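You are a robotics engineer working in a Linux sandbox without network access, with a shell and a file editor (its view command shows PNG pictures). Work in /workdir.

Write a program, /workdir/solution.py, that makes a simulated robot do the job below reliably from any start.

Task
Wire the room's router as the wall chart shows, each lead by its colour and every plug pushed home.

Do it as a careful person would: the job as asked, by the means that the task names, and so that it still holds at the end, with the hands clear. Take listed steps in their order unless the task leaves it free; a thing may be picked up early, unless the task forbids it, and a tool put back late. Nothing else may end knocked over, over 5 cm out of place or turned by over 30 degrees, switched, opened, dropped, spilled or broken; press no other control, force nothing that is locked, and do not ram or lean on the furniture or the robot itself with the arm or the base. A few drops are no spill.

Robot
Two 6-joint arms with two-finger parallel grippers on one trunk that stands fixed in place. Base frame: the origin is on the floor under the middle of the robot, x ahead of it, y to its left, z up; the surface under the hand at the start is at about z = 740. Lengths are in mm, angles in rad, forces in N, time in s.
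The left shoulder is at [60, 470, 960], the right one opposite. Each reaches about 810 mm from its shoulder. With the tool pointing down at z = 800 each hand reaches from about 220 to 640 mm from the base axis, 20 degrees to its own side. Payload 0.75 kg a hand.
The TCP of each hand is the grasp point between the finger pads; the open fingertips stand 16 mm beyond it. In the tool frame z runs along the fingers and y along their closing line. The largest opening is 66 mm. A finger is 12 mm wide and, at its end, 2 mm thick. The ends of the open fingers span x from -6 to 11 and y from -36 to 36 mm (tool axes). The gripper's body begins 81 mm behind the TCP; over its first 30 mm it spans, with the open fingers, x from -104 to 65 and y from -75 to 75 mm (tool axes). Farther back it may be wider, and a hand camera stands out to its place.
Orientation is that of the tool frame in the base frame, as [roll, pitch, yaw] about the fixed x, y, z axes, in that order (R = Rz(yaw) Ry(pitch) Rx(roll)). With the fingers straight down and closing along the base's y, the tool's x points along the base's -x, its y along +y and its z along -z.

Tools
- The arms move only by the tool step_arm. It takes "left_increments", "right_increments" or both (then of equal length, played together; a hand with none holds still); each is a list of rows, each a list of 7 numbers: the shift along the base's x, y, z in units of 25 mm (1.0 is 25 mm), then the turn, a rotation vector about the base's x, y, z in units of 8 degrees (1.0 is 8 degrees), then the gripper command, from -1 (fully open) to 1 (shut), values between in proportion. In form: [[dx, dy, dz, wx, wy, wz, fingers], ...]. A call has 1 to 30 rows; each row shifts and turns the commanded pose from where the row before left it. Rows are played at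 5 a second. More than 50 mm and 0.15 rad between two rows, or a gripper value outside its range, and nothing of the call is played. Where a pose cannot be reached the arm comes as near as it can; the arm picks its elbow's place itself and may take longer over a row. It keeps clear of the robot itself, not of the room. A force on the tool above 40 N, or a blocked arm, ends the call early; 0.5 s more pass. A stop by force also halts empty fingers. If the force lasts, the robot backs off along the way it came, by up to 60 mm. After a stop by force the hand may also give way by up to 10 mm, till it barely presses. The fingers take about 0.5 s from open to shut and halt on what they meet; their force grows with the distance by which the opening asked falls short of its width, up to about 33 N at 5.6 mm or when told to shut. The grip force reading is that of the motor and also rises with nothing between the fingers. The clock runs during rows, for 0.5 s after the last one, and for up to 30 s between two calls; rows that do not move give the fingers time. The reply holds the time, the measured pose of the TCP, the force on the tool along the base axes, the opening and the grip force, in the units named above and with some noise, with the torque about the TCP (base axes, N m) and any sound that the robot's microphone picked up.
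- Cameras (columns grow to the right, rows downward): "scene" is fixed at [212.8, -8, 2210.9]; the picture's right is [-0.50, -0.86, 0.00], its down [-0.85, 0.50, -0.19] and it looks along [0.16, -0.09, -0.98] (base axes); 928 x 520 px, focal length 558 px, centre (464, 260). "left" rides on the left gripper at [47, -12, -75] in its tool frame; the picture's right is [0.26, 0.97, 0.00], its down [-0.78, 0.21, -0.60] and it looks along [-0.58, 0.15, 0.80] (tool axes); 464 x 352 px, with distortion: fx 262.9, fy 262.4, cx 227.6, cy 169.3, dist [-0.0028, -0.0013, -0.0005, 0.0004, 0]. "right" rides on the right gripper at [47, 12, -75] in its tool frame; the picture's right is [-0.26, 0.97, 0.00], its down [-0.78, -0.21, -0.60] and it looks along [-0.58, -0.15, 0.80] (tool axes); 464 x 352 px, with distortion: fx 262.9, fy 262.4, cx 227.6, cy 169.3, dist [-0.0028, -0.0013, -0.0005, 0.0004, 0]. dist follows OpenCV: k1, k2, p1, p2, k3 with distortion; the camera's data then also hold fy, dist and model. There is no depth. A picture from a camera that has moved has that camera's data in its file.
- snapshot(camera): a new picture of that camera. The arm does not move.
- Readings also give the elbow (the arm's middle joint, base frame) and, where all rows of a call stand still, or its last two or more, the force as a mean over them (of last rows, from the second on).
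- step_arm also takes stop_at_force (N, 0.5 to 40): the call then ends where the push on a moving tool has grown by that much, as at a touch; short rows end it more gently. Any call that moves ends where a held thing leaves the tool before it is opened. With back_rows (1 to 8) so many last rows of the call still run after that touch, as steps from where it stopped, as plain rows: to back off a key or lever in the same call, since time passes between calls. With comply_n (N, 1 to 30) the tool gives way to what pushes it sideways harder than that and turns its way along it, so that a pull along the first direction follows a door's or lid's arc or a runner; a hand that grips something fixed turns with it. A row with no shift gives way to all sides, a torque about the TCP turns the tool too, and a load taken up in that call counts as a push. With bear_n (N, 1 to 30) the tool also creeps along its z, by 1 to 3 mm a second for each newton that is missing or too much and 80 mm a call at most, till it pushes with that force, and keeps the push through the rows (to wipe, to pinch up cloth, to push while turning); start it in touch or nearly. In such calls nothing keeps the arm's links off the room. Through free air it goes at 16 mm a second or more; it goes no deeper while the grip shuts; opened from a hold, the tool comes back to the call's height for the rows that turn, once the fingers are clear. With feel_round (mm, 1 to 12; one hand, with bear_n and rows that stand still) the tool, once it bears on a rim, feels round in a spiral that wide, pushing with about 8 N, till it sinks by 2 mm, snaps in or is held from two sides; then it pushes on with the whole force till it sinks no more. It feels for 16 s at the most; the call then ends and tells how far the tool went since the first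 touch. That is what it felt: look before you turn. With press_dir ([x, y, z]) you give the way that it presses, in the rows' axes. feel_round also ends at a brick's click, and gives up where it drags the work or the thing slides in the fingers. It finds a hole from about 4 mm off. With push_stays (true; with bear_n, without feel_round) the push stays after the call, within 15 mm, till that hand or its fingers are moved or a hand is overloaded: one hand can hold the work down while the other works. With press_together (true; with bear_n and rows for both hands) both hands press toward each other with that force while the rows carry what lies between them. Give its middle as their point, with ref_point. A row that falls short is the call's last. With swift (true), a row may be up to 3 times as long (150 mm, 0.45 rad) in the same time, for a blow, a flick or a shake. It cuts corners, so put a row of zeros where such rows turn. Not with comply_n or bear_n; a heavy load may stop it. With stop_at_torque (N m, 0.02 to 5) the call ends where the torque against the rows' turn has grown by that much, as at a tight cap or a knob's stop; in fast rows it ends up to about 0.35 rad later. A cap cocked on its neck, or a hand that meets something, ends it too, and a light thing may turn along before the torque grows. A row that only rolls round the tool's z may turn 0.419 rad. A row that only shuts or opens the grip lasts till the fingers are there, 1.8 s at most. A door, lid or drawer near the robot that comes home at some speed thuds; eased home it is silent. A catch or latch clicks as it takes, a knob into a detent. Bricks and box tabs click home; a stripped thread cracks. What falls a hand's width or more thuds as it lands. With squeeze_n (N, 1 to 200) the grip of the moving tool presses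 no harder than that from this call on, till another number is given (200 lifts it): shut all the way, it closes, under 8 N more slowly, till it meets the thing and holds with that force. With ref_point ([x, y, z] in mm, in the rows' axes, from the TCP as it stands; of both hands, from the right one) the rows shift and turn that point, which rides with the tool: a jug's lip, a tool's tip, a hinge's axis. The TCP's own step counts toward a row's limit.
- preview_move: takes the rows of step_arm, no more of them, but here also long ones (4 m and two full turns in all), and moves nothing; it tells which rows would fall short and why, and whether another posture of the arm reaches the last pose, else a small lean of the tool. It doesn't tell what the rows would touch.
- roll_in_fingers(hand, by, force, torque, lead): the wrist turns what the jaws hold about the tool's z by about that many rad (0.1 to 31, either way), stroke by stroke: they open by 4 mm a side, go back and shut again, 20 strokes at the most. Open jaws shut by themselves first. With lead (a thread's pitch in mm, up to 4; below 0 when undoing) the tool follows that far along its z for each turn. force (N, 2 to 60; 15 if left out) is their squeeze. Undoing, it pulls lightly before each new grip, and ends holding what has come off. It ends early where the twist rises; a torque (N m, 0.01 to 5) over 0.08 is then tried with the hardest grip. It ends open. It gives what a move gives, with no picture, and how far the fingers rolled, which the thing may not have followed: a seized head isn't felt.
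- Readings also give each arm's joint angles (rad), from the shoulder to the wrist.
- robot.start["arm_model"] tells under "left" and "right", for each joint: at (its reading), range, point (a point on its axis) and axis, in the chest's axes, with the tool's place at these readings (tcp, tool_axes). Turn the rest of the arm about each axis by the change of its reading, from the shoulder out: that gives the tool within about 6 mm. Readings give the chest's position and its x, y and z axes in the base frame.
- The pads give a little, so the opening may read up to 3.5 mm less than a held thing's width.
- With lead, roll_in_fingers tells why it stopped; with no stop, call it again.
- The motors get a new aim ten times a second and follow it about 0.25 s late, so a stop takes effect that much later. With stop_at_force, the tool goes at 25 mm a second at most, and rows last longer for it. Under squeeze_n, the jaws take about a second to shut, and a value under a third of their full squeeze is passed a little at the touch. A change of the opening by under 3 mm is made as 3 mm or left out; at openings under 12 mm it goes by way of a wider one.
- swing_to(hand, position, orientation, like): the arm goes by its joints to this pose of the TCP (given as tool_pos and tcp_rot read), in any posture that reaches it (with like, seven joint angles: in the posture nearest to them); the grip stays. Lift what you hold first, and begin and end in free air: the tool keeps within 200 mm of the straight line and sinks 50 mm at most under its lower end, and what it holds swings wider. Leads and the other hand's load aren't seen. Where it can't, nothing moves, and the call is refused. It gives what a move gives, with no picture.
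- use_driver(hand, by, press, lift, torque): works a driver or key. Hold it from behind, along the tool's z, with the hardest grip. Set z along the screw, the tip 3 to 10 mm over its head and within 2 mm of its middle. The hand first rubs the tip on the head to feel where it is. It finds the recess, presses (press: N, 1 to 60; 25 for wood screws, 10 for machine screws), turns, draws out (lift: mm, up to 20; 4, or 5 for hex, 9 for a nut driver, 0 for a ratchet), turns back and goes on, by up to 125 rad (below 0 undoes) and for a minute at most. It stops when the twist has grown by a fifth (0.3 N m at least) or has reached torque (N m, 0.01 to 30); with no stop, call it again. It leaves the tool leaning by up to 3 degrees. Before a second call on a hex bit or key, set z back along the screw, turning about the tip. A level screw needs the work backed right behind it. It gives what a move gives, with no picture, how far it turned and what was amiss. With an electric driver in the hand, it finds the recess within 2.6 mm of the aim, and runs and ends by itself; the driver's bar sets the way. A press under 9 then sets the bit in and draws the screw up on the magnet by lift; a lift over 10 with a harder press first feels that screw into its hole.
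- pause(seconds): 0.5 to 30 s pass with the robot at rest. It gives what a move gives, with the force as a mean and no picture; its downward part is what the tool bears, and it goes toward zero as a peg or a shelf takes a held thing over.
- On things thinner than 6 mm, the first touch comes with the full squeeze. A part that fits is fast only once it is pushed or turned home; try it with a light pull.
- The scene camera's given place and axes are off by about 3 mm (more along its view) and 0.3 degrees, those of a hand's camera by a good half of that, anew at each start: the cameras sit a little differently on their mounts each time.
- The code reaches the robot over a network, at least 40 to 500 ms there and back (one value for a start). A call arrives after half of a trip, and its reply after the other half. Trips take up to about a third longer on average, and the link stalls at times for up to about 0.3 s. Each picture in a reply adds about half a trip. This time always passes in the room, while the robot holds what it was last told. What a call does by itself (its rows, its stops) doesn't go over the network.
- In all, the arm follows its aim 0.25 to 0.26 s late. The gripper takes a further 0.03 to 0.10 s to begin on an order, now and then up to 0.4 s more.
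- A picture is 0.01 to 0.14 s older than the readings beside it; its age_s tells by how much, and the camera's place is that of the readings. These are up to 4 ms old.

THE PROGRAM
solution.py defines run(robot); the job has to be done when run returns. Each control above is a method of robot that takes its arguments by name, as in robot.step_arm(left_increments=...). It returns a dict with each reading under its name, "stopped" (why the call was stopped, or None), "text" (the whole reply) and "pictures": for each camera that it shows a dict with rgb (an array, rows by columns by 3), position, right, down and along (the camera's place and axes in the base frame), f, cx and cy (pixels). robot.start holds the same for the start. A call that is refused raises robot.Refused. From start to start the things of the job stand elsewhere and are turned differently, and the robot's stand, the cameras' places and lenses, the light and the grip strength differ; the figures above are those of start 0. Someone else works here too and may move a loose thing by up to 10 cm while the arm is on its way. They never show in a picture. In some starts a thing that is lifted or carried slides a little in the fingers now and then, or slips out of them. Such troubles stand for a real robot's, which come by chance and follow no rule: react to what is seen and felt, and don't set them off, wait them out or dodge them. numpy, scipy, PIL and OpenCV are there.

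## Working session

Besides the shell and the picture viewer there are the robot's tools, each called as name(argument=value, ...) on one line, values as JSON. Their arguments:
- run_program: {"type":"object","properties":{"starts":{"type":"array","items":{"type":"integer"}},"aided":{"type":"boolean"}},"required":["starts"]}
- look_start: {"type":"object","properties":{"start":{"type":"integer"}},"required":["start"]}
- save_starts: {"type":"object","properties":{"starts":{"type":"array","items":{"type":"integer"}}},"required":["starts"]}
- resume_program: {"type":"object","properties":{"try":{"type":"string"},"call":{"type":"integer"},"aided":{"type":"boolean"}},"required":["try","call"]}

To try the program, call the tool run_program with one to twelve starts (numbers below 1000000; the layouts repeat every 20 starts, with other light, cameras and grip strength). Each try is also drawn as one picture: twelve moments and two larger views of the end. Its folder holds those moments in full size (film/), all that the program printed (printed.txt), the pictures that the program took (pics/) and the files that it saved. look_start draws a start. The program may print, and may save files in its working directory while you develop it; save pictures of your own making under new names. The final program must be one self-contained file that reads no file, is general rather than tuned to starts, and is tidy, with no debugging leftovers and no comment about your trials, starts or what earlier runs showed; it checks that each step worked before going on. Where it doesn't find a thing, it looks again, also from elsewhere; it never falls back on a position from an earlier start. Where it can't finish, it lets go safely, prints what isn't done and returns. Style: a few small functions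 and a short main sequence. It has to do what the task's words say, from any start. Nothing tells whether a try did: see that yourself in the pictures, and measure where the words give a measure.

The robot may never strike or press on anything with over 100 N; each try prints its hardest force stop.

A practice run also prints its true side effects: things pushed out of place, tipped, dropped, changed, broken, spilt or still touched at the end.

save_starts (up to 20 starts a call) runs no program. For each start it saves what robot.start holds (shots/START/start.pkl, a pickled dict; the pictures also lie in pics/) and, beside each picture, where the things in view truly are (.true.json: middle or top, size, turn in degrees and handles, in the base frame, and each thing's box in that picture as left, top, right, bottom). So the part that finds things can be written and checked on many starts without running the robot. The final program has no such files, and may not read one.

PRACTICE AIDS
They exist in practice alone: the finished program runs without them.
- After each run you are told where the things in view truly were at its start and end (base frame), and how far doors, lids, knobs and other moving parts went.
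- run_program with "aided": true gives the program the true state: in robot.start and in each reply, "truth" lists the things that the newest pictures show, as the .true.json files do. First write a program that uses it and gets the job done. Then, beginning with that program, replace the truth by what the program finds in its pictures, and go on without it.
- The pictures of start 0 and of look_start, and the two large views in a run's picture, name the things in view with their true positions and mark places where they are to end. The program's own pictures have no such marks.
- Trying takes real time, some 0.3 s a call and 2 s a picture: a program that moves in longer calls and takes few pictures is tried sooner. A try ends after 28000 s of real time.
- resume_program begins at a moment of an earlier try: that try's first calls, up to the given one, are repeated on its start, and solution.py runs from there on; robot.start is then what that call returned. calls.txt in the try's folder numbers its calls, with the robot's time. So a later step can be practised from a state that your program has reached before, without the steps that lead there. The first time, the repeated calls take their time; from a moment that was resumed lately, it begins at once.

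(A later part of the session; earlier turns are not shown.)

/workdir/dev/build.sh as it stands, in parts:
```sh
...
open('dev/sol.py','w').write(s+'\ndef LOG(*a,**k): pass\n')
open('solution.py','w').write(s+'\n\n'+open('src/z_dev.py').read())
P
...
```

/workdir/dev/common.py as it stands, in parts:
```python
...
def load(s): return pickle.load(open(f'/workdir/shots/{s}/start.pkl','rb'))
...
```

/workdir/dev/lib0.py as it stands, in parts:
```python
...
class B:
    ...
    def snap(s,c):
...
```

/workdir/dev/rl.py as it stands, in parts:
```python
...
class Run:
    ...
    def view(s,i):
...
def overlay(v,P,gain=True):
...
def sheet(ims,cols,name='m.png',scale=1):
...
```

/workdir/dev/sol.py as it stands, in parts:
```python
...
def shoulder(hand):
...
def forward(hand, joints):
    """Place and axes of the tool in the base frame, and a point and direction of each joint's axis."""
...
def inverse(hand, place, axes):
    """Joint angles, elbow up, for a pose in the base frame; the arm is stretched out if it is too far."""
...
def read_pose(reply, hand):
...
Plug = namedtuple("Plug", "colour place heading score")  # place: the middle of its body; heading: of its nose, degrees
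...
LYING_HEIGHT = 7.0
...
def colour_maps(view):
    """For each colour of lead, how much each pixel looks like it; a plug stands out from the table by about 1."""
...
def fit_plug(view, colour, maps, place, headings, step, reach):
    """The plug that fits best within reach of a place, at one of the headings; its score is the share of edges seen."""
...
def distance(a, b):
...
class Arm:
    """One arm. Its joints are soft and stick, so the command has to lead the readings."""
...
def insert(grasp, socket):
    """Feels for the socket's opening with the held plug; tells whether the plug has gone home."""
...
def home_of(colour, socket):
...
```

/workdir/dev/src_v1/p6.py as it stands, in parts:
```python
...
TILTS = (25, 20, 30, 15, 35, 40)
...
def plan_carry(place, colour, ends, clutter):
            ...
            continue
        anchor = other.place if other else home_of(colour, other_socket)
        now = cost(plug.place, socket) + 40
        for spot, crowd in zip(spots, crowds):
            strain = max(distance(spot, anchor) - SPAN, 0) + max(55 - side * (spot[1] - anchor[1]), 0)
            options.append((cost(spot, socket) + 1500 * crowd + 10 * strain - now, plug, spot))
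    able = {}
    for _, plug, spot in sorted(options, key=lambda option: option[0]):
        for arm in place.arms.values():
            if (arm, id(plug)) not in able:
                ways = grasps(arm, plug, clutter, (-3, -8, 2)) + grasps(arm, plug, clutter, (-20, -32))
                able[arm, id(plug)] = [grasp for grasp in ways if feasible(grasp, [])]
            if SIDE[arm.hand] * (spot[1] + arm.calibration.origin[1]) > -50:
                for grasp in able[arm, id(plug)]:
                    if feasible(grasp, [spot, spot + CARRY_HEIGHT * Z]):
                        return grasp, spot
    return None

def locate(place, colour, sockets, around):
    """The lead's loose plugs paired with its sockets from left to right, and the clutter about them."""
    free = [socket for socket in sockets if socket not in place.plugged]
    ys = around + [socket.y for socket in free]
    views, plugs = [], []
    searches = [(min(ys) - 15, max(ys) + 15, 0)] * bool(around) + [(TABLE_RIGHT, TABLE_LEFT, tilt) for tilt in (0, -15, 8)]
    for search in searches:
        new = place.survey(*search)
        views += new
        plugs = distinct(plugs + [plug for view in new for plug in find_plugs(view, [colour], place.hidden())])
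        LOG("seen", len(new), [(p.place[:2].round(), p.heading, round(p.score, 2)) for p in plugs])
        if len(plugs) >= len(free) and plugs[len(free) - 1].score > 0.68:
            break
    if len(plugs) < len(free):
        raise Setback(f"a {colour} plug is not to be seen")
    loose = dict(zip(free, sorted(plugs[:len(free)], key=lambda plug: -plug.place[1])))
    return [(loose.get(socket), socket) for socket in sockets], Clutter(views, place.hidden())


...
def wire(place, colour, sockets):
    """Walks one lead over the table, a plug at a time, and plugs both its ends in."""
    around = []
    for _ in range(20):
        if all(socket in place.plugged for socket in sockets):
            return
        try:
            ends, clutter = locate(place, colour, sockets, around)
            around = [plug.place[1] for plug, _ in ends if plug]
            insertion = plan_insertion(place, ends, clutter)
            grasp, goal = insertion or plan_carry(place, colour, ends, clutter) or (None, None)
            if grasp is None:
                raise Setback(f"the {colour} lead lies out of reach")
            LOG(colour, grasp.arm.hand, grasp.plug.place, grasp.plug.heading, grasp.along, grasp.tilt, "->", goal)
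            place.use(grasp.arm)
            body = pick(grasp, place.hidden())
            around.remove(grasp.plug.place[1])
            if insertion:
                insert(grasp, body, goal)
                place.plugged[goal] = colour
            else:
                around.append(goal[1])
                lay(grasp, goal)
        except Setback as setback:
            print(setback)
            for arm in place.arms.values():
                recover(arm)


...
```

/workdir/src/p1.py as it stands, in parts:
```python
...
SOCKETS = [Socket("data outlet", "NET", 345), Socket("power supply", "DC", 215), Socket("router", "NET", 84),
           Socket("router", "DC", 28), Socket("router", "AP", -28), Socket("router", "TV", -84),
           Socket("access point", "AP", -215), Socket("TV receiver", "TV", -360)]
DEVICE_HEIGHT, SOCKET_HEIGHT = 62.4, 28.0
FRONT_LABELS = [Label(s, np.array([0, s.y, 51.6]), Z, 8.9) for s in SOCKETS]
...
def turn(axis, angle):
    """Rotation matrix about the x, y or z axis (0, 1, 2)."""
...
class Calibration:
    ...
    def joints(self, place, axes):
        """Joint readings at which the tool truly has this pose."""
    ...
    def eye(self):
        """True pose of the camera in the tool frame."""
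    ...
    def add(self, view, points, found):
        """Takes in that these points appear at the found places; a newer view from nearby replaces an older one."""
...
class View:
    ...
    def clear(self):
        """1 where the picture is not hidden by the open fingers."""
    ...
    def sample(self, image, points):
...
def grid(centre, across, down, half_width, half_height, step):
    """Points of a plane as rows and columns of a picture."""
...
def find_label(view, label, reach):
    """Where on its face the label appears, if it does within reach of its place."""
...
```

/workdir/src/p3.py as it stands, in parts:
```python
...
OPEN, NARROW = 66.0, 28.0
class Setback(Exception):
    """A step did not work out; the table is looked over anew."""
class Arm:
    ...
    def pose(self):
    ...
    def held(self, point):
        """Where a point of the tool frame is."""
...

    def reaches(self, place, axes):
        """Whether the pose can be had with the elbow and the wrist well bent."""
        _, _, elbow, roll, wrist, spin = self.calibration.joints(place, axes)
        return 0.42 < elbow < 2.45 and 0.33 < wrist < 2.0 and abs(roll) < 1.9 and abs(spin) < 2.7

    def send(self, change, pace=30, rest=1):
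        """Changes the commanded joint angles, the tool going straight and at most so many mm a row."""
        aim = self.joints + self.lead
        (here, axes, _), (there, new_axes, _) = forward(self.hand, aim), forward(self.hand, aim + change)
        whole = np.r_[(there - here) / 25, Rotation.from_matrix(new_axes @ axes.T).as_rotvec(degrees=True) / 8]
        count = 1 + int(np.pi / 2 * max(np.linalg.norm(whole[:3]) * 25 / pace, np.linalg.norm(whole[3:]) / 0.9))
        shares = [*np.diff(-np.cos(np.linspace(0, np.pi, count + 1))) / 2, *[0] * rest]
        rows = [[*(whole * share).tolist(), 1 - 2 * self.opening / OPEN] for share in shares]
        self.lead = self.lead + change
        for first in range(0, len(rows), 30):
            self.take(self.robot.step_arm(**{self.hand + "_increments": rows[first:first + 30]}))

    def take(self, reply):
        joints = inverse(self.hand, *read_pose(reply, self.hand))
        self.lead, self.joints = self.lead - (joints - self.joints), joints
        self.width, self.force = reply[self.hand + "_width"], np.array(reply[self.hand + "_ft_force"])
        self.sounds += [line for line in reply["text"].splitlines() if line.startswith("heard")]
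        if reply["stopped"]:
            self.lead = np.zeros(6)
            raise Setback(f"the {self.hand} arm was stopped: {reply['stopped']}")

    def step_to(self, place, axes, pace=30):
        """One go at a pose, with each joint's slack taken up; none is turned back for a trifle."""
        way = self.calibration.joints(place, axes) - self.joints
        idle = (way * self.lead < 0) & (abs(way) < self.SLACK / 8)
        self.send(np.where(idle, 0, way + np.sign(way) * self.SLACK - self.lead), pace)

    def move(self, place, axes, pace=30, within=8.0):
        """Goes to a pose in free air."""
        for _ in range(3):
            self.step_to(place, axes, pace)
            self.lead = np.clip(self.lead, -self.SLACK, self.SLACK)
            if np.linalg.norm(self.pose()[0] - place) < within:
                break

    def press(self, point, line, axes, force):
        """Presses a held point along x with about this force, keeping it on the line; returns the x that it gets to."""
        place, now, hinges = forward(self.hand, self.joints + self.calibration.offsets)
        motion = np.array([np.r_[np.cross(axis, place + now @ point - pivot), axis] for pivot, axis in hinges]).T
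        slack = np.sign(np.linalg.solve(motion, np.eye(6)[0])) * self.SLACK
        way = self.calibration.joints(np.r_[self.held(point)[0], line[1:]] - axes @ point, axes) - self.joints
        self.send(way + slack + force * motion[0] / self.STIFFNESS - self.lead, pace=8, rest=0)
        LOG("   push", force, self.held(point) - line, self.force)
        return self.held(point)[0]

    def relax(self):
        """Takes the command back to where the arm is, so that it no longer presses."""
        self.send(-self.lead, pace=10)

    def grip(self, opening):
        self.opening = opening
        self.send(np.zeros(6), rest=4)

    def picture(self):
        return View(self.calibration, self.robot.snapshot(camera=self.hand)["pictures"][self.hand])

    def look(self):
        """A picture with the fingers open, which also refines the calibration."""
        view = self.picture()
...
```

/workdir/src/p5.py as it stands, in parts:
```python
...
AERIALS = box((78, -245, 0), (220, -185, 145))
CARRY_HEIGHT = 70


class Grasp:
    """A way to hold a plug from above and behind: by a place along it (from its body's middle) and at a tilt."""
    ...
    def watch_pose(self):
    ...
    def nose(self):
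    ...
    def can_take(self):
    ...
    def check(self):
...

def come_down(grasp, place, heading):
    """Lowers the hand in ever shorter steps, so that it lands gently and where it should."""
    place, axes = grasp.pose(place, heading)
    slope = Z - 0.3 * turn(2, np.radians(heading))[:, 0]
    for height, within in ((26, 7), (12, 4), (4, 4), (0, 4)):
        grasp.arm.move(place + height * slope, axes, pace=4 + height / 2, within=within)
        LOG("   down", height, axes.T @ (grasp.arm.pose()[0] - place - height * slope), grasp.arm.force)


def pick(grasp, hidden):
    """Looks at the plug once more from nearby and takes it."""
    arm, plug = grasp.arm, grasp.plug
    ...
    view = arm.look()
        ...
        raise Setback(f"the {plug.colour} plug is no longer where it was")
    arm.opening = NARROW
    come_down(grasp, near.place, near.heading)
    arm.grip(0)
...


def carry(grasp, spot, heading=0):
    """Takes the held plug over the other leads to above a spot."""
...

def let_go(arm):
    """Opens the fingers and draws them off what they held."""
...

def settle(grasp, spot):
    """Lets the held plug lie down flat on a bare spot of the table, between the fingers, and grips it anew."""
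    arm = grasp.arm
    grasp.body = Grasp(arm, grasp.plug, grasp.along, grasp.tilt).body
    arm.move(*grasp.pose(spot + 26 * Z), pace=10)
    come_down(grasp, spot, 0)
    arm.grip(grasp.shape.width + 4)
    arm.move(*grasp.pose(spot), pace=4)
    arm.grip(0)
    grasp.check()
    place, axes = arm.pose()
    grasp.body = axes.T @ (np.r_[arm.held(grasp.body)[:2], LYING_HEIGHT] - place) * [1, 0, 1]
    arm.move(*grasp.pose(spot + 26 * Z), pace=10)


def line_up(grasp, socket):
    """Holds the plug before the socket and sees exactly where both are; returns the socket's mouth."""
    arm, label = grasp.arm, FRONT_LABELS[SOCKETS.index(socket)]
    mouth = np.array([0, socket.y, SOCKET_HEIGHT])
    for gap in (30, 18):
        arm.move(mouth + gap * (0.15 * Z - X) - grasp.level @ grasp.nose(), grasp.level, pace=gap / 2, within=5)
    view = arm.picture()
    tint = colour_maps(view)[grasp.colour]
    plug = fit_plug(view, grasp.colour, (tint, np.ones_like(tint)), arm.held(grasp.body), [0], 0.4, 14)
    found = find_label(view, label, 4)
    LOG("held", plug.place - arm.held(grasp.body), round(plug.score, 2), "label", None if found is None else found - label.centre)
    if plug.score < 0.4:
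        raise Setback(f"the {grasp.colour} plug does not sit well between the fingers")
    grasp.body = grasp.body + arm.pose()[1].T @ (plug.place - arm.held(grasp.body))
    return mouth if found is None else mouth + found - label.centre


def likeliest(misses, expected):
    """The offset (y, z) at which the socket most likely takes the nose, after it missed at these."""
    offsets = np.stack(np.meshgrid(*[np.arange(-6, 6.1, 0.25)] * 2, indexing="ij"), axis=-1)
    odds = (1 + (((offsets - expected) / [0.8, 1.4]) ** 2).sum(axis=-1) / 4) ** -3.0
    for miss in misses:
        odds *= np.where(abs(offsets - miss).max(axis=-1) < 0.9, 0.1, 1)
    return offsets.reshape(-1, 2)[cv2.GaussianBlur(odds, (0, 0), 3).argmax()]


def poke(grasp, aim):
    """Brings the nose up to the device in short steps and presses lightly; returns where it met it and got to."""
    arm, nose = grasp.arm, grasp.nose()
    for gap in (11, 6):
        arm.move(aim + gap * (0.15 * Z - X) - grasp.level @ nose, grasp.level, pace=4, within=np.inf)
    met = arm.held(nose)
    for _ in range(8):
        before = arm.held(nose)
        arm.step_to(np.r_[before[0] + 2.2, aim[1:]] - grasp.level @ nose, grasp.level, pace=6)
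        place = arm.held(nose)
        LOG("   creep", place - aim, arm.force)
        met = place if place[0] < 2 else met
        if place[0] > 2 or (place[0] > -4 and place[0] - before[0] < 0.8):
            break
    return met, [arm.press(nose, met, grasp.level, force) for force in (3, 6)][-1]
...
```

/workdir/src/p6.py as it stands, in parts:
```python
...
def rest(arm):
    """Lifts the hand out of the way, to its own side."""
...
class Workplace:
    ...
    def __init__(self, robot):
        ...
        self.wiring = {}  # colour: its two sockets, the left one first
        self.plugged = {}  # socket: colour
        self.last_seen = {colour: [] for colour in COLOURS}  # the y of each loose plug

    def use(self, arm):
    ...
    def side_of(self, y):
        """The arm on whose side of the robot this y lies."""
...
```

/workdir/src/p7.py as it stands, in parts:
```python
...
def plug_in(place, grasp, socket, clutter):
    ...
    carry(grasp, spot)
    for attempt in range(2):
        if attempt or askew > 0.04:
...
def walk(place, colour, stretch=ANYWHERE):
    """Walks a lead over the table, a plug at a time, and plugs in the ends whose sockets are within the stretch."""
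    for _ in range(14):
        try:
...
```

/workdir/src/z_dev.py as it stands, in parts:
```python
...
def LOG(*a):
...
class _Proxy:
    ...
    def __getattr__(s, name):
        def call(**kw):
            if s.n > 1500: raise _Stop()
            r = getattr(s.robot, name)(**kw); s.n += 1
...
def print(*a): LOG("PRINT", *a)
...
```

```bash
cd /workdir; python dev/track.py 012_start3 54 158 black | cut -c1-120 | awk 'NR<8 || (NR>30)' | head -70; awk -F'[][ ]' '$2>=100 && $2<=156' runs/012_start3/log.txt | grep -e push -e creep| cut -c1-200
```

```text
55 step l [378.  51. 747.] t90 h7 | [392. -67. 747.] t90 h7 12.5 [-1.6, 3.9, 2.5]
56 step l [370.  53. 814.] t90 h7 | [393. -69. 747.] t90 h7 12.5 [4.0, -6.6, -2.5]
57 step l [461. 148. 817.] t89 h0 | [395. -70. 747.] t90 h-32 12.5 [4.4, -5.0, -2.7]
58 step l [473. 150. 773.] t90 h0 | [396. -69. 747.] t90 h-34 12.5 [-3.7, 3.6, 1.8]
59 step l [486. 150. 770.] t90 h0 | [396. -69. 747.] t90 h-34 12.5 [-3.7, 3.3, 0.7]
61 step l [491. 151. 768.] t90 h0 | [396. -69. 747.] t90 h-35 12.5 [-4.2, 3.7, 1.4]
62 step l [496. 152. 767.] t90 h0 | [397. -69. 747.] t90 h-36 12.5 [-4.9, 4.6, 1.3]
92 step l [498. 151. 768.] t92 h0 | [397. -69. 747.] t90 h-41 12.5 [-4.8, 3.7, 1.8]
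93 step l [501. 151. 768.] t92 h0 | [397. -69. 747.] t90 h-41 12.5 [-3.4, 3.0, 1.5]
94 step l [501. 150. 768.] t91 h0 | [397. -69. 747.] t90 h-41 12.5 [-5.7, 4.4, 0.7]
96 step l [502. 150. 768.] t91 h0 | [397. -69. 747.] t90 h-41 12.5 [-6.5, 1.6, 0.4]
98 step l [484. 154. 769.] t91 h0 | [397. -69. 747.] t90 h-41 12.5 [5.1, -4.4, -2.7]
99 step l [489. 149. 771.] t91 h0 | [397. -69. 747.] t90 h-42 12.5 [-3.9, 2.2, 2.0]
100 step l [497. 151. 769.] t91 h0 | [397. -69. 747.] t90 h-42 12.5 [-5.6, 3.6, 0.8]
101 step l [500. 150. 768.] t91 h0 | [397. -69. 747.] t90 h-42 12.5 [-4.8, 4.3, 2.1]
102 step l [502. 150. 768.] t91 h0 | [397. -69. 747.] t90 h-42 12.5 [-7.7, 4.6, 2.9]
103 step l [503. 150. 768.] t91 h0 | [397. -69. 747.] t90 h-42 12.5 [-10.2, 6.6, 5.0]
104 step l [503. 149. 767.] t91 h1 | [397. -69. 747.] t90 h-42 12.5 [-11.7, 7.2, 6.6]
106 step l [504. 150. 767.] t91 h0 | [397. -69. 747.] t90 h-42 12.5 [-10.2, 2.9, 1.9]
108 step l [505. 150. 767.] t92 h0 | [397. -69. 747.] t90 h-42 12.5 [-16.3, 5.0, 1.9]
109 step l [506. 150. 767.] t92 h0 | [397. -69. 747.] t90 h-42 12.5 [-21.2, 6.4, 2.3]
110 step l [510. 150. 767.] t92 h0 | [397. -69. 747.] t90 h-42 12.5 [-15.6, 1.0, -0.9]
113 step l [510. 150. 767.] t91 h0 | [397. -69. 747.] t90 h-42 27.5 [1.1, -1.1, 0.0]
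129 step r [510. 150. 767.] t91 h0 | [397. -70. 747.] t91 h-42 12.5 [0.2, -0.4, 3.7]
130 step r [510. 150. 767.] t91 h0 | [387. -74. 812.] t91 h-42 12.2 [2.1, 1.7, -3.0]
131 step r [510. 150. 768.] t91 h0 | [458. -34. 818.] t89 h0 12.5 [-4.7, -6.7, 2.0]
132 step r [510. 150. 768.] t91 h0 | [474. -34. 776.] t90 h0 12.2 [-2.0, -1.6, 1.0]
133 step r [510. 150. 768.] t91 h0 | [472. -39. 772.] t90 h0 12.2 [-1.7, -3.5, 1.7]
134 step r [510. 150. 768.] t91 h0 | [485. -36. 774.] t90 h0 12.2 [-2.8, -3.4, 1.3]
136 step r [510. 150. 768.] t91 h0 | [490. -34. 772.] t91 h0 12.2 [-5.8, -6.9, 0.7]
137 step r [510. 150. 768.] t91 h0 | [496. -34. 772.] t91 h0 12.2 [-1.9, -3.1, 0.4]
138 step r [510. 150. 768.] t91 h0 | [500. -34. 770.] t90 h0 12.2 [-5.9, -7.5, 0.9]
139 step r [510. 150. 768.] t91 h0 | [500. -33. 769.] t90 h0 12.2 [-7.2, -7.2, 1.2]
140 step r [510. 150. 768.] t91 h0 | [500. -31. 770.] t90 h0 12.2 [-9.9, -9.3, 0.6]
141 step r [510. 150. 768.] t91 h0 | [501. -30. 769.] t90 h0 12.2 [-6.4, 0.6, 1.6]
142 step r [510. 150. 768.] t91 h0 | [500. -28. 770.] t91 h0 12.2 [-2.6, -1.5, -0.2]
143 step r [510. 150. 768.] t91 h0 | [483. -36. 771.] t91 h0 12.2 [7.5, 8.2, -3.8]
144 step r [510. 150. 768.] t91 h0 | [488. -34. 771.] t91 h0 12.2 [-5.4, -6.9, 0.8]
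145 step r [510. 150. 768.] t91 h0 | [494. -36. 769.] t91 h0 12.2 [-5.8, -7.0, 1.5]
146 step r [510. 150. 768.] t91 h0 | [496. -37. 767.] t90 h0 12.2 [-5.4, -7.7, 0.2]
147 step r [510. 150. 768.] t91 h0 | [499. -39. 767.] t90 h0 12.2 [-5.5, -7.3, 1.2]
148 step r [510. 150. 768.] t91 h0 | [500. -37. 767.] t91 h0 12.5 [-6.6, -7.9, 2.2]
150 step r [510. 150. 768.] t91 h0 | [502. -37. 767.] t91 h0 12.5 [-6.6, -3.1, 1.0]
151 step r [510. 150. 768.] t91 h0 | [503. -37. 767.] t91 h0 12.5 [-11.2, -8.2, 2.6]
152 step r [510. 150. 768.] t91 h0 | [504. -37. 767.] t91 h0 12.5 [-8.9, 0.4, 1.3]
153 step r [510. 150. 768.] t91 h0 | [505. -37. 767.] t91 h0 12.5 [-17.0, -8.1, 2.2]
154 step r [510. 150. 768.] t91 h0 | [506. -37. 767.] t91 h0 12.5 [-21.8, -9.7, 4.3]
155 step r [510. 150. 768.] t91 h0 | [510. -37. 767.] t92 h0 12.5 [-15.2, -0.7, -1.0]
157 step r [510. 150. 768.] t91 h0 | [510. -37. 767.] t91 h0 12.5 [0.5, 0.9, -0.1]
[101 149]    creep [-0.9 -1.5 -0.2] [-4.8  4.3  2.1]
[102 150]    creep [ 0.5 -1.4 -0.2] [-7.7  4.6  2.9]
[103 151]    creep [ 1.9 -1.5 -0.2] [-10.2   6.6   5. ]
[104 152]    creep [ 2.  -1.7 -0.6] [-11.7   7.2   6.6]
[105 153]    push 3 [ 0.2 -0.1 -0.4] [-10.1   4.6   6.9]
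[106 154]    push 6 [ 0.9  0.1 -0.5] [-10.2   2.9   1.9]
[107 155]    push 9 [ 1.2  0.2 -0.4] [-13.2   3.5   1.9]
[108 156]    push 12 [ 2.2  0.5 -0.5] [-16.3   5.    1.9]
[109 157]    push 15 [ 3.   0.3 -0.4] [-21.2   6.4   2.3]
[110 158]    push 18 [6.7 0.5 0.1] [-15.6   1.   -0.9]
[111 159]    push 20 [ 7.   0.5 -0.2] [-25.2   6.2   3.9]
[111 159] pushed 20 [ 7.   0.5 -0.2] [-25.2   6.2   3.9] ['heard: snap']
[138 204]    creep [1.2 2.8 2.1] [-5.9 -7.5  0.9]
[139 205]    creep [1.2 4.1 1.6] [-7.2 -7.2  1.2]
[140 206]    push 3 [0.1 2.5 0.4] [-9.9 -9.3  0.6]
[141 207]    push 6 [0.5 3.5 0.1] [-6.4  0.6  1.6]
[146 215]    creep [-3.1 -0.1  0.2] [-5.4 -7.7  0.2]
[147 216]    creep [-0.3 -1.1 -0.2] [-5.5 -7.3  1.2]
[148 217]    creep [1.2 0.1 0.1] [-6.6 -7.9  2.2]
[149 218]    creep [1.4 0.2 0.1] [ -8.6 -10.    3. ]
[150 219]    push 3 [1.1 0.  0.2] [-6.6 -3.1  1. ]
[151 220]    push 6 [ 2.5 -0.1  0. ] [-11.2  -8.2   2.6]
[152 222]    push 9 [3.9 0.1 0.2] [-8.9  0.4  1.3]
[153 223]    push 12 [4.2 0.2 0.3] [-17.   -8.1   2.2]
[154 224]    push 15 [ 5.3 -0.1  0.2] [-21.8  -9.7   4.3]
[155 225]    push 18 [ 9.2 -0.1  0.6] [-15.2  -0.7  -1. ]
[156 226]    push 20 [9.4 0.1 0.5] [-28.1  -9.3   4. ]
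[156 226] pushed 20 [9.4 0.1 0.5] [-28.1  -9.3   4. ] ['heard: snap']
```

```bash
cd /workdir; cat > dev/felt.py <<'E'
import sys,pickle; sys.path.insert(0,'dev')
from sol import *
np.set_printoptions(precision=1,suppress=True,linewidth=220)
K=Arm.STIFFNESS
rows=[]
for name in sys.argv[1:]:
  L=pickle.load(open(f'runs/{name}/log.pkl','rb')); last={}
  for i,r in enumerate(L):
    if r['call'][0]!='step_arm': continue
    h='left' if 'left_increments' in r['call'][1] else 'right'
    q=inverse(h,*read_pose(r,h)); p,R,hi=forward(h,q)
    J=np.array([np.r_[np.cross(a,p-c),a] for c,a in hi]).T
    w=np.r_[r[h+'_ft_force'],1000*np.array(r[h+'_ft_torque'])]
    felt=-J.T@w/K*1000
    if h in last and np.linalg.norm(w[:3])<16: rows.append((name,h,i,(q-last[h])*1000,felt,np.linalg.norm((p-shoulder(h))[:2]),len(r['call'][1][h+'_increments']),p[2]))
    last[h]=q
for name in sys.argv[1:]:
 for h in ('left','right'):
  S=[r for r in rows if r[0]==name and r[1]==h]
  dq=np.array([r[3] for r in S]); f=np.array([r[4] for r in S]); rad=np.array([r[5] for r in S])
  print(name,h)
  for j in range(6):
    s=''
    for sg in (1,-1):
      for lo,hi in ((0,480),(480,560),(560,800)):
        m=(dq[:,j]*sg>4)&(rad>lo)&(rad<=hi)
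        if m.sum()>4: s+=f' {np.median(f[m,j]):6.1f}+-{1.48*np.median(abs(f[m,j]-np.median(f[m,j]))):4.1f}'
        else: s+=' '*13
      s+=' |'
    print('  ',j,s)
E
python dev/felt.py 012_start3 012_start15
```

```text
012_start3 left
   0     0.9+- 2.0   -2.1+- 3.6   -1.7+- 4.7 |    0.7+- 3.9   -1.6+- 3.8   -0.4+- 6.0 |
   1     0.3+- 1.2   -0.3+- 1.5   -0.8+- 1.6 |   -0.4+- 0.8   -2.4+- 1.8   -2.0+- 3.6 |
   2     4.4+- 1.7    4.4+- 1.4    3.7+- 3.1 |   -3.7+- 2.0   -5.1+- 2.0   -5.3+- 2.3 |
   3     0.6+- 1.8    1.3+- 1.1    1.0+- 2.1 |    0.4+- 1.2    0.6+- 1.8    0.7+- 1.6 |
   4     2.9+- 7.7   -6.1+- 3.4    0.9+-14.4 |    4.7+- 4.7   -4.8+- 2.7   -6.9+- 5.1 |
   5    -0.6+- 2.3   -0.7+- 2.7   -1.6+- 2.8 |    2.0+- 2.1    1.2+- 2.8    1.7+- 1.6 |
012_start3 right
   0     0.2+- 2.9    3.0+- 5.4    2.8+- 5.5 |   -0.4+- 2.5    0.9+- 3.2    4.6+- 3.7 |
   1    -0.3+- 0.7   -0.9+- 1.4   -1.3+- 2.1 |   -0.1+- 1.2   -2.3+- 3.4   -3.4+- 3.1 |
   2     5.1+- 1.2    3.4+- 4.5    2.9+- 6.1 |   -4.8+- 1.0   -5.9+- 1.5   -6.3+- 3.4 |
   3    -0.5+- 1.4    0.6+- 1.4   -1.1+- 1.3 |   -1.0+- 1.4   -1.3+- 2.3   -0.2+- 3.0 |
   4    -4.7+- 1.5   -7.2+- 5.1   -8.0+- 6.2 |    2.9+- 6.7   -5.2+- 5.4   -7.1+- 6.0 |
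   5    -1.6+- 2.6   -0.8+- 2.5   -1.4+- 2.7 |    0.8+- 2.5   -0.2+- 2.6    0.4+- 2.2 |
012_start15 left
   0     0.1+- 3.1   -2.5+- 4.5   -5.0+- 7.6 |   -0.7+- 4.9    0.2+- 4.6   -0.9+- 8.2 |
   1    -0.1+- 0.9   -0.5+- 0.9   -2.0+- 1.7 |   -0.1+- 0.9   -1.8+- 1.5    0.1+- 1.4 |
   2     5.5+- 1.4    4.2+- 1.8    3.2+- 5.3 |   -5.1+- 0.9   -5.7+- 1.0   -6.4+- 3.1 |
   3     0.8+- 2.1    0.9+- 2.2    0.4+- 0.8 |    0.5+- 2.6    1.0+- 1.7    0.6+- 2.6 |
   4    -3.9+- 4.9   -6.1+- 4.1   -1.8+-15.0 |    5.3+- 5.0   -5.9+- 2.7  -10.0+- 3.5 |
   5     0.1+- 2.1   -1.1+- 2.2   -0.6+- 2.5 |    2.7+- 2.3    0.9+- 2.4   -0.1+- 1.5 |
012_start15 right
   0     0.3+- 2.7    1.0+- 5.6    0.3+- 6.9 |   -0.0+- 1.7   -0.5+- 3.6    2.5+- 3.7 |
   1    -0.6+- 0.8   -1.1+- 1.4   -1.7+- 1.4 |    0.0+- 0.8   -2.6+- 3.5   -3.6+- 1.9 |
   2     5.4+- 1.4    3.9+- 3.8    3.1+- 3.6 |   -5.2+- 1.1   -6.4+- 1.4   -6.7+- 1.8 |
   3    -0.1+- 1.7    0.3+- 1.5   -0.9+- 1.5 |    0.0+- 1.5   -0.9+- 1.2    0.9+- 1.5 |
   4    -4.7+- 4.9   -8.6+- 3.3    0.3+-12.0 |    5.4+- 4.6   -6.7+- 1.6   -7.2+- 6.3 |
   5    -0.3+- 2.5   -1.4+- 2.9   -0.3+- 1.3 |    0.2+- 2.4    0.9+- 1.9    0.6+- 2.3 |
```

```bash
cd /workdir; cat > dev/c1.py <<'E'
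import sys; sys.path.insert(0,'dev')
from rl import *
name=sys.argv[1]; y0=int(sys.argv[2])
R=Run(name); col=['blue','black','blue','black','green','yellow','green','yellow']
out={k:[] for k in range(8)}; ims=[]
for i in R.files:
    r=R.L[i]; h=list(r['pictures'])[0]
    j=i
    while 'truth' not in R.L[j] or R.L[j]['call'][0]!='step_arm': j-=1
    if R.L[j][h+'_width']<60 or i<100: continue
    v=R.view(i)
    for k,s in enumerate(SOCKETS):
        home=home_of(col[k],s)
        if v.sample(v.clear(),grid(home,X,Y,15,10,5)).min()<.99: continue
        T=[t for t in R.L[j]['truth'] if 'plug' in t['name'] and abs(t['centre'][1]-y0-s.y)<8 and t['centre'][2]>760]
        p=fit_plug(v,col[k],(colour_maps(v)[col[k]],v.clear()),home,np.arange(-15,16,3),.5,12)
        out[k].append(f"{i}:{'%d'%T[0]['centre'][0] if T else '-'} {p.place[0]-home[0]:.1f},{p.place[1]-home[1]:.1f} {p.score:.2f}")
        if k==1 and T and len(ims)<4: ims.append(overlay(v,[p]))
for k in out: print(k,col[k],' | '.join(out[k][-9:]))
sheet(ims,2)
E
python dev/c1.py 012_start3 -65; python dev/c1.py 012_start15 -65
```

```text
0 blue 339:- 12.0,12.0 0.00 | 476:- -5.5,10.5 0.00 | 488:- -2.5,7.0 0.00 | 509:- 12.0,12.0 0.00 | 679:- 12.0,12.0 0.00 | 681:- 12.0,12.0 0.00 | 683:- 12.0,12.0 0.00 | 685:- 12.0,12.0 0.00 | 687:- 12.0,12.0 0.00
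1 black 485:510 -2.7,-1.0 0.42 | 505:510 -5.7,-9.1 0.42 | 507:510 -0.4,-0.4 0.45 | 533:- -5.1,-9.5 0.48 | 535:510 0.6,0.3 0.46 | 560:- 0.2,-0.8 0.48 | 570:510 -4.4,-6.5 0.36 | 679:510 -5.8,-1.5 0.31 | 681:510 -11.5,1.8 0.50
2 blue 286:- 10.0,6.0 0.00 | 303:- 12.0,12.0 0.00 | 483:505 -6.7,-5.2 0.80 | 505:505 -6.6,-4.8 0.79 | 533:505 -7.0,-4.5 0.79 | 543:505 -7.8,-4.8 0.79 | 563:505 -6.7,-5.6 0.82 | 648:505 -7.8,-5.4 0.82 | 652:505 -7.8,-5.6 0.87
3 black 249:509 -0.2,-0.3 0.76 | 253:509 -0.6,-0.9 0.56 | 286:509 -1.6,-0.4 0.79 | 480:509 -0.7,-0.5 0.84 | 563:509 -0.5,0.2 0.76 | 589:509 0.0,0.1 0.74 | 648:509 -0.1,-0.1 0.75 | 650:509 -0.2,-0.2 0.77 | 652:509 0.7,0.4 0.68
4 green 513:- -5.0,-2.4 0.01 | 538:- 8.0,-4.5 0.00 | 563:- 12.0,12.0 0.00 | 565:- 0.5,4.5 0.00 | 589:- -8.0,1.0 0.00 | 591:- 12.0,12.0 0.00 | 597:- -11.4,-6.0 0.00 | 648:- -8.0,1.5 0.00 | 650:- 11.6,8.1 0.01
5 yellow 513:511 -1.0,-0.2 0.79 | 538:511 -0.6,0.1 0.77 | 565:511 -1.0,0.3 0.80 | 589:511 -1.8,0.3 0.77 | 591:511 -0.0,0.1 0.79 | 593:511 -1.1,-1.0 0.78 | 597:511 -1.1,-0.4 0.85 | 648:511 -1.4,0.3 0.77 | 650:511 -0.9,-0.1 0.77
6 green 296:- -5.9,8.1 0.00 | 298:- 12.0,12.0 0.00 | 342:- 12.0,12.0 0.00 | 350:- 12.0,12.0 0.00 | 352:- 12.0,12.0 0.00 | 540:- 12.0,12.0 0.00 | 567:- -7.6,1.5 0.01 | 593:- 12.0,12.0 0.00 | 595:- 12.0,12.0 0.00
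7 yellow 121:- 12.0,12.0 0.00 | 201:- 12.0,12.0 0.00 | 298:- 12.0,12.0 0.00 | 300:- 12.0,12.0 0.00 | 342:- 12.0,12.0 0.00 | 344:- 12.0,12.0 0.00 | 346:- 12.0,12.0 0.00 | 383:- 12.0,12.0 0.00 | 385:- 12.0,12.0 0.00
0 blue 400:- 12.0,12.0 0.00 | 410:- 12.0,12.0 0.00 | 432:- 12.0,12.0 0.00 | 434:- 12.0,12.0 0.00 | 589:- 12.0,12.0 0.00 | 591:- 12.0,12.0 0.00 | 593:- 12.0,12.0 0.00 | 595:- 12.0,12.0 0.00 | 597:- 12.0,12.0 0.00
1 black 410:510 -10.4,6.1 0.39 | 428:510 -5.4,-8.8 0.56 | 430:510 0.3,-2.2 0.45 | 459:510 -5.5,-8.7 0.52 | 461:510 1.1,0.9 0.53 | 486:510 0.3,1.1 0.52 | 496:510 -3.2,-11.2 0.34 | 589:510 -10.0,3.9 0.38 | 591:510 0.0,-2.5 0.29
2 blue 282:- 4.0,-10.5 0.00 | 406:511 -1.5,-0.4 0.84 | 428:511 -1.2,-0.3 0.82 | 459:511 -1.4,-0.2 0.83 | 469:511 0.1,-1.0 0.82 | 489:511 -0.5,-0.7 0.84 | 515:511 -0.1,-0.0 0.82 | 555:511 -0.3,0.1 0.81 | 559:511 0.5,0.6 0.88
3 black 437:510 0.4,0.0 0.68 | 459:510 0.4,-0.3 0.70 | 469:510 1.4,-1.1 0.63 | 489:510 -0.7,0.4 0.75 | 491:510 0.8,0.1 0.66 | 515:510 0.7,0.0 0.76 | 555:510 0.7,0.0 0.75 | 557:510 0.2,-0.1 0.74 | 559:510 1.6,0.5 0.72
4 green 469:- 12.0,12.0 0.00 | 489:- 12.0,12.0 0.00 | 491:- 6.0,-11.0 0.00 | 515:- -7.0,0.5 0.00 | 517:- -1.5,9.5 0.00 | 519:- 12.0,12.0 0.00 | 523:- -8.4,-8.5 0.00 | 555:- 9.5,-1.5 0.00 | 557:- 12.0,12.0 0.00
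5 yellow 437:511 -0.3,0.2 0.77 | 464:511 -0.0,0.2 0.77 | 491:511 -0.5,0.4 0.79 | 515:511 -1.4,0.3 0.76 | 517:511 -0.6,0.6 0.76 | 519:511 -0.7,-1.0 0.74 | 523:511 -0.9,-0.5 0.80 | 555:511 -1.1,0.4 0.74 | 557:511 -1.2,-0.2 0.77
6 green 316:- 12.0,12.0 0.00 | 322:- 12.0,12.0 0.00 | 356:- 12.0,12.0 0.00 | 362:- 12.0,12.0 0.00 | 365:- 12.0,12.0 0.00 | 466:- 12.0,12.0 0.00 | 493:- 12.0,12.0 0.00 | 519:- 12.0,12.0 0.00 | 521:- 12.0,12.0 0.00
7 yellow 229:- 12.0,12.0 0.00 | 316:- 12.0,12.0 0.00 | 318:- 12.0,12.0 0.00 | 324:- 12.0,12.0 0.00 | 356:511 0.4,0.8 0.62 | 358:511 -0.6,0.8 0.67 | 365:511 1.0,-0.6 0.69
```

View /workdir/view/m.png

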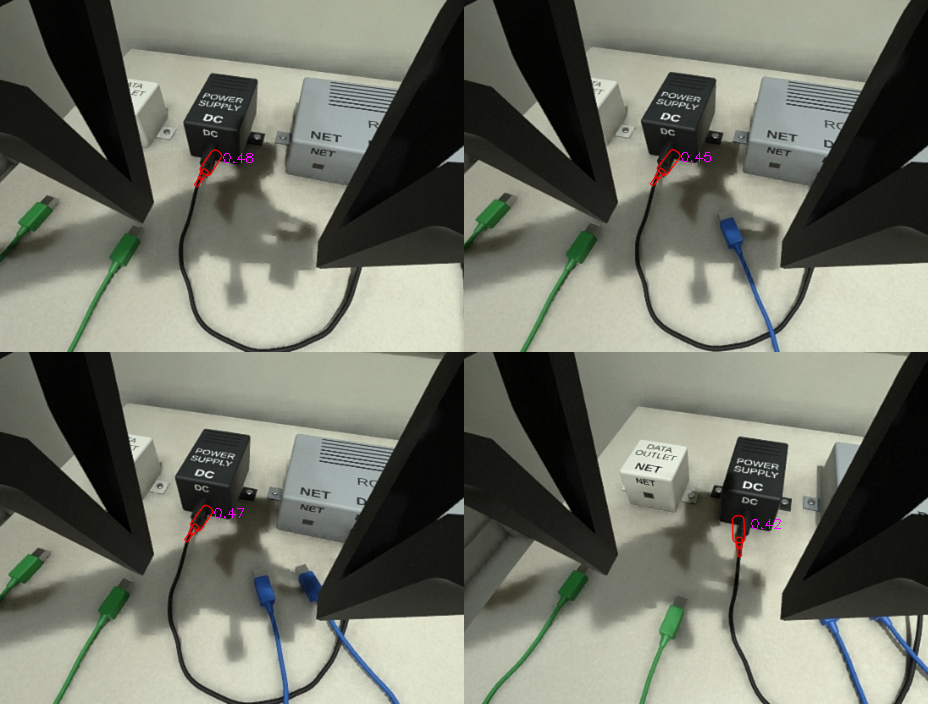

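```bash
cd /workdir; cp -r src dev/src_v2; python - <<'E'
import re
p='src/p3.py'; s=open(p).read()
a=s.index('    def reaches(self'); b=s.index('    def take(self')
s=s[:a]+'''    def reaches(self, place, axes):
        """Whether the pose can be had with the elbow and the wrist well bent."""
        _, lift, elbow, roll, wrist, spin = self.calibration.joints(place, axes)
        return lift < -0.19 and 0.42 < elbow < 2.45 and 0.33 < wrist < 2.0 and abs(roll) < 1.9 and abs(spin) < 2.7

    def send(self, *changes, pace=30, rest=1):
        """Changes the commanded joint angles leg by leg, the tool going straight and at most so many mm a row."""
        rows = []
        for change in changes:
            aim = self.joints + self.lead
            (here, axes, _), (there, new_axes, _) = forward(self.hand, aim), forward(self.hand, aim + change)
            whole = np.r_[(there - here) / 25, Rotation.from_matrix(new_axes @ axes.T).as_rotvec(degrees=True) / 8]
            count = 1 + int(np.pi / 2 * max(np.linalg.norm(whole[:3]) * 25 / pace, np.linalg.norm(whole[3:]) / 0.9))
            shares = [*np.diff(-np.cos(np.linspace(0, np.pi, count + 1))) / 2, *[0] * rest]
            rows += [[*(whole * share).tolist(), 1 - 2 * self.opening / OPEN] for share in shares]
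            self.lead = self.lead + change
        for first in range(0, len(rows), 30):
            try:
                self.take(self.robot.step_arm(**{self.hand + "_increments": rows[first:first + 30]}))
            except self.robot.Refused as refusal:
                self.lead = np.zeros(6)
                raise Setback(f"a move of the {self.hand} arm was refused: {refusal}")

'''+s[b:]
a=s.index('    def step_to(self'); b=s.index('    def relax(self')
s=s[:a]+'''    def step_to(self, place, axes, pace=30):
        """One go at a pose in free air, with each joint's slack taken up; none is turned back for a trifle."""
        way = self.calibration.joints(place, axes) - self.joints
        idle = (way * self.lead < 0) & (abs(way) < self.SLACK / 8)
        self.send(np.where(idle, 0, way + np.sign(way) * self.SLACK - self.lead), pace=pace)

    def move(self, place, axes, pace=30, within=8.0):
        """Goes to a pose, with further goes while it is not within so many mm and nothing bears the hand."""
        for _ in range(3):
            self.step_to(place, axes, pace)
            if self.force[2] > 7:
                break
            self.lead = np.clip(self.lead, -self.SLACK, self.SLACK)
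            if np.linalg.norm(self.pose()[0] - place) < within:
                break

    def glide(self, places, axes):
        """Goes through places along a line. The joints' slack is averaged on the way, so no jolt is chased."""
        self.step_to(places[0], axes, pace=8)
        slack = self.lead
        for count, place in enumerate(places[1:], 2):
            self.send(self.calibration.joints(place, axes) - self.joints + slack - self.lead, pace=5)
            slack = slack + (self.lead - slack) / count
            LOG("   glide", self.pose()[0] - place, self.force)

    def shove(self, point, line, axes, force):
        """Pushes a held point along a line in x with about this force, and eases off; returns the x that it is at."""
        place, now, hinges = forward(self.hand, self.joints + self.calibration.offsets)
        motion = np.array([np.r_[np.cross(axis, place + now @ point - pivot), axis] for pivot, axis in hinges]).T
        slack = np.sign(np.linalg.solve(motion, np.eye(6)[0])) * self.SLACK
        way = self.calibration.joints(np.r_[self.held(point)[0], line[1:]] - axes @ point, axes) - self.joints
        give = motion[0] / self.STIFFNESS
        self.send(way + slack + force * give - self.lead, (4 - force) * give, pace=14, rest=3)
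        LOG("   push", force, self.held(point) - line, self.force)
        return self.held(point)[0]

'''+s[b:]
open(p,'w').write(s)

p='src/p5.py'; s=open(p).read()
a=s.index('def come_down'); b=s.index('def pick(')
s=s[:a]+'''def come_down(grasp, place, heading, heights=(26, 12, 4, 0)):
    """Lowers the hand in ever shorter steps, so that it lands gently and where it should."""
    place, axes = grasp.pose(place, heading)
    slope = Z - 0.3 * turn(2, np.radians(heading))[:, 0]
    for height in heights:
        grasp.arm.move(place + height * slope, axes, pace=4 + height / 2, within=4 + height / 8)
        LOG("   down", height, axes.T @ (grasp.arm.pose()[0] - place - height * slope), grasp.arm.force)
        if grasp.arm.force[2] > 7:
            return grasp.arm.relax()


def clasp(grasp, plug):
    """Brings the fingers down on both sides of the plug and shuts them."""
    arm = grasp.arm
    arm.opening = NARROW
    come_down(grasp, plug.place, plug.heading)
    arm.grip(0)
    grasp.check()
    place, axes = arm.pose()
    grasp.body = axes.T @ (plug.place - place) * [1, 0, 1]
    LOG("took", arm.width, grasp.body)


'''+s[b:]
a=s.index('    arm.opening = NARROW\n    come_down(grasp, near.place'); b=s.index('def carry(')
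s=s[:a]+'    clasp(grasp, near)\n\n\n'+s[b:]
a=s.index('def settle('); b=s.index('def line_up(')
s=s[:a]+'''def settle(grasp, spot):
    """Lets the held plug lie down flat on a bare spot of the table, between the fingers, and grips it anew."""
    arm = grasp.arm
    grasp.body = Grasp(arm, grasp.plug, grasp.along, grasp.tilt).body
    come_down(grasp, spot, 0, heights=(26, 13, 5))
    arm.grip(grasp.shape.width + 4)
    come_down(grasp, spot, 0, heights=[0])
    arm.grip(0)
    grasp.check()
    place, axes = arm.pose()
    grasp.body = axes.T @ (np.r_[arm.held(grasp.body)[:2], LYING_HEIGHT] - place) * [1, 0, 1]
    arm.move(*grasp.pose(spot + 26 * Z), pace=10)


'''+s[b:]
a=s.index('def line_up(')
s=s[:a]+'''def line_up(grasp, socket):
    """Holds the plug before the socket and sees exactly where both are; returns the socket's mouth."""
    arm, label = grasp.arm, FRONT_LABELS[SOCKETS.index(socket)]
    mouth = np.array([0, socket.y, SOCKET_HEIGHT])
    for gap in (30, 19):
        arm.move(mouth + gap * (0.08 * Z - X) - grasp.level @ grasp.nose(), grasp.level, pace=gap / 2, within=6)
    grasp.check()
    view = arm.picture()
    tint = colour_maps(view)[grasp.colour]
    plug = fit_plug(view, grasp.colour, (tint, np.ones_like(tint)), arm.held(grasp.body), [0], 0.4, 14)
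    found = find_label(view, label, 4)
    LOG("held", plug.place - arm.held(grasp.body), round(plug.score, 2), "label", None if found is None else found - label.centre)
    if plug.score < 0.35:
        raise Setback(f"the {grasp.colour} plug does not sit well between the fingers")
    grasp.body = grasp.body + arm.pose()[1].T @ (plug.place - arm.held(grasp.body))
    return mouth if found is None else mouth + found - label.centre


def push_home(grasp, line):
    """Pushes harder each time, as long as the nose seems to be in the socket; tells whether it has snapped in."""
    arm, heard = grasp.arm, len(grasp.arm.sounds)
    for force, least_depth in ((14, 1.5), (21, 3), (24, 3.5), (27, 0)):
        depth = arm.shove(grasp.nose(), line, grasp.level, force)
        snapped = any("snap" in sound for sound in arm.sounds[heard:])
        if snapped or depth < least_depth:
            break
    LOG("pushed", force, arm.held(grasp.nose()) - line, arm.force, arm.sounds[heard:])
    arm.relax()
    return snapped


def insert(grasp, socket, offsets):
    """Tries the socket at these offsets (y, z) from where it is seen; tells whether the plug has gone home."""
    for offset in offsets:
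        aim = line_up(grasp, socket) + np.r_[0, offset]
        grasp.arm.glide([aim + x * X - grasp.level @ grasp.nose() for x in (-14, -10, -6.5, -3, 3)], grasp.level)
        LOG("poke", offset, grasp.arm.held(grasp.nose()) - aim)
        if push_home(grasp, aim):
            return True
        grasp.arm.move(aim - 22 * X - grasp.level @ grasp.nose(), grasp.level, pace=8)
    return False
'''
s=s.replace('CARRY_HEIGHT = 70\n','CARRY_HEIGHT = 70\nSEARCH = [(0, -0.3), (0, -1.9), (0, 1.3), (1.5, -0.3), (-1.5, -0.3), (0, -3.5), (0, 2.9)]  # y and z round a socket\n')
open(p,'w').write(s)

p='src/p6.py'; s=open(p).read()
s=s.replace('''        self.plugged = {}  # socket: colour
''','''        self.plugged = {}  # socket: the colour of the plug that was put to it
        self.checked = set()  # the sockets whose plugs were then found to be home
''')
open(p,'w').write(s)

p='src/p7.py'; s=open(p).read()
a=s.index('    for attempt in range(2):'); b=s.index('    free = [socket for')
s=s[:a]+'''    for attempt, tries in enumerate((3, len(SEARCH))):
        if attempt or askew > 0.04:
            settle(grasp, spot)
        place.plugged[socket] = grasp.colour
        if insert(grasp, socket, SEARCH[:tries]):
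            return let_go(grasp.arm)
    raise Setback(f"the {grasp.colour} plug does not find the {socket.word} socket of the {socket.device}")


def check_seat(place, socket):
    """Looks whether a plug is home. One that may not be is pushed again; one that is not there is struck off."""
    colour, arm = place.plugged[socket], place.use(place.side_of(socket.y))
    home = Plug(colour, home_of(colour, socket), 0, 1)
    ways = [Grasp(arm, home, -3, tilt) for tilt in sorted(TILTS, key=lambda tilt: abs(tilt - 14))]
    grasp = next((way for way in ways if way.can_take()), ways[0])
    arm.move(*grasp.watch_pose())
    view = arm.look()
    maps = colour_maps(view)[colour], view.clear()
    seated = fit_plug(view, colour, maps, home.place, [0], 0.5, 4)
    anyhow = fit_plug(view, colour, maps, home.place - 4 * X, np.arange(-18, 19, 3), 0.5, 10)
    LOG("seat", socket.device, socket.word, grasp.tilt, seated.place - home.place, round(seated.score, 2), anyhow.place - home.place, anyhow.heading, round(anyhow.score, 2))
    if max(seated.score, anyhow.score) < 0.3:
        del place.plugged[socket]
    elif seated.score > max(0.4, anyhow.score - 0.05) and distance(seated.place, home.place) < 2.5:
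        place.checked.add(socket)
    else:
        del place.plugged[socket]
        clasp(grasp, anyhow if anyhow.score > 0.6 else home)
        place.plugged[socket] = colour
        if not push_home(grasp, home.place) and arm.held(grasp.nose())[0] > grasp.shape.nose - 2.5:
            place.checked.add(socket)
        let_go(arm)


def advance(place, colour, stretch):
    """Checks or moves one plug of a lead; tells whether there was one that needed it."""
    for socket in place.wiring[colour]:
        if socket in place.plugged and socket not in place.checked:
            check_seat(place, socket)
            return True
'''+s[b:]
s=s.replace('for _ in range(14):','for _ in range(20):')
a=s.index('    for arm in place.arms.values():\n        rest(arm)')
s=s[:a]+'''    place.checked.clear()
    for colour in place.wiring:
        walk(place, colour)
    for arm in place.arms.values():
        rest(arm)
    for colour, sockets in place.wiring.items():
        for socket in set(sockets) - place.checked:
            print(f"not done: the {colour} plug is not home in the {socket.word} socket of the {socket.device}")
'''
open(p,'w').write(s)
s=open('src/z_dev.py').read().replace('s.n > 1500','s.n > 2000'); open('src/z_dev.py','w').write(s)
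E
grep -n "send(" src/*.py; sh dev/build.sh
cat > dev/lg.sh <<'E'
#!/bin/sh
# lg.sh RUN : short log
grep -v -e '   push' -e '   glide' -e '   down' -e '] seen' -e 'heard: snap.]$' /workdir/runs/$1/log.txt | cut -c1-${2:-170}
E
chmod +x dev/lg.sh
```

```text
src/p3.py:37:    def send(self, *changes, pace=30, rest=1):
src/p3.py:68:        self.send(np.where(idle, 0, way + np.sign(way) * self.SLACK - self.lead), pace=pace)
src/p3.py:85:            self.send(self.calibration.joints(place, axes) - self.joints + slack - self.lead, pace=5)
src/p3.py:96:        self.send(way + slack + force * give - self.lead, (4 - force) * give, pace=14, rest=3)
src/p3.py:102:        self.send(-self.lead, pace=10)
src/p3.py:106:        self.send(np.zeros(6), rest=4)
```

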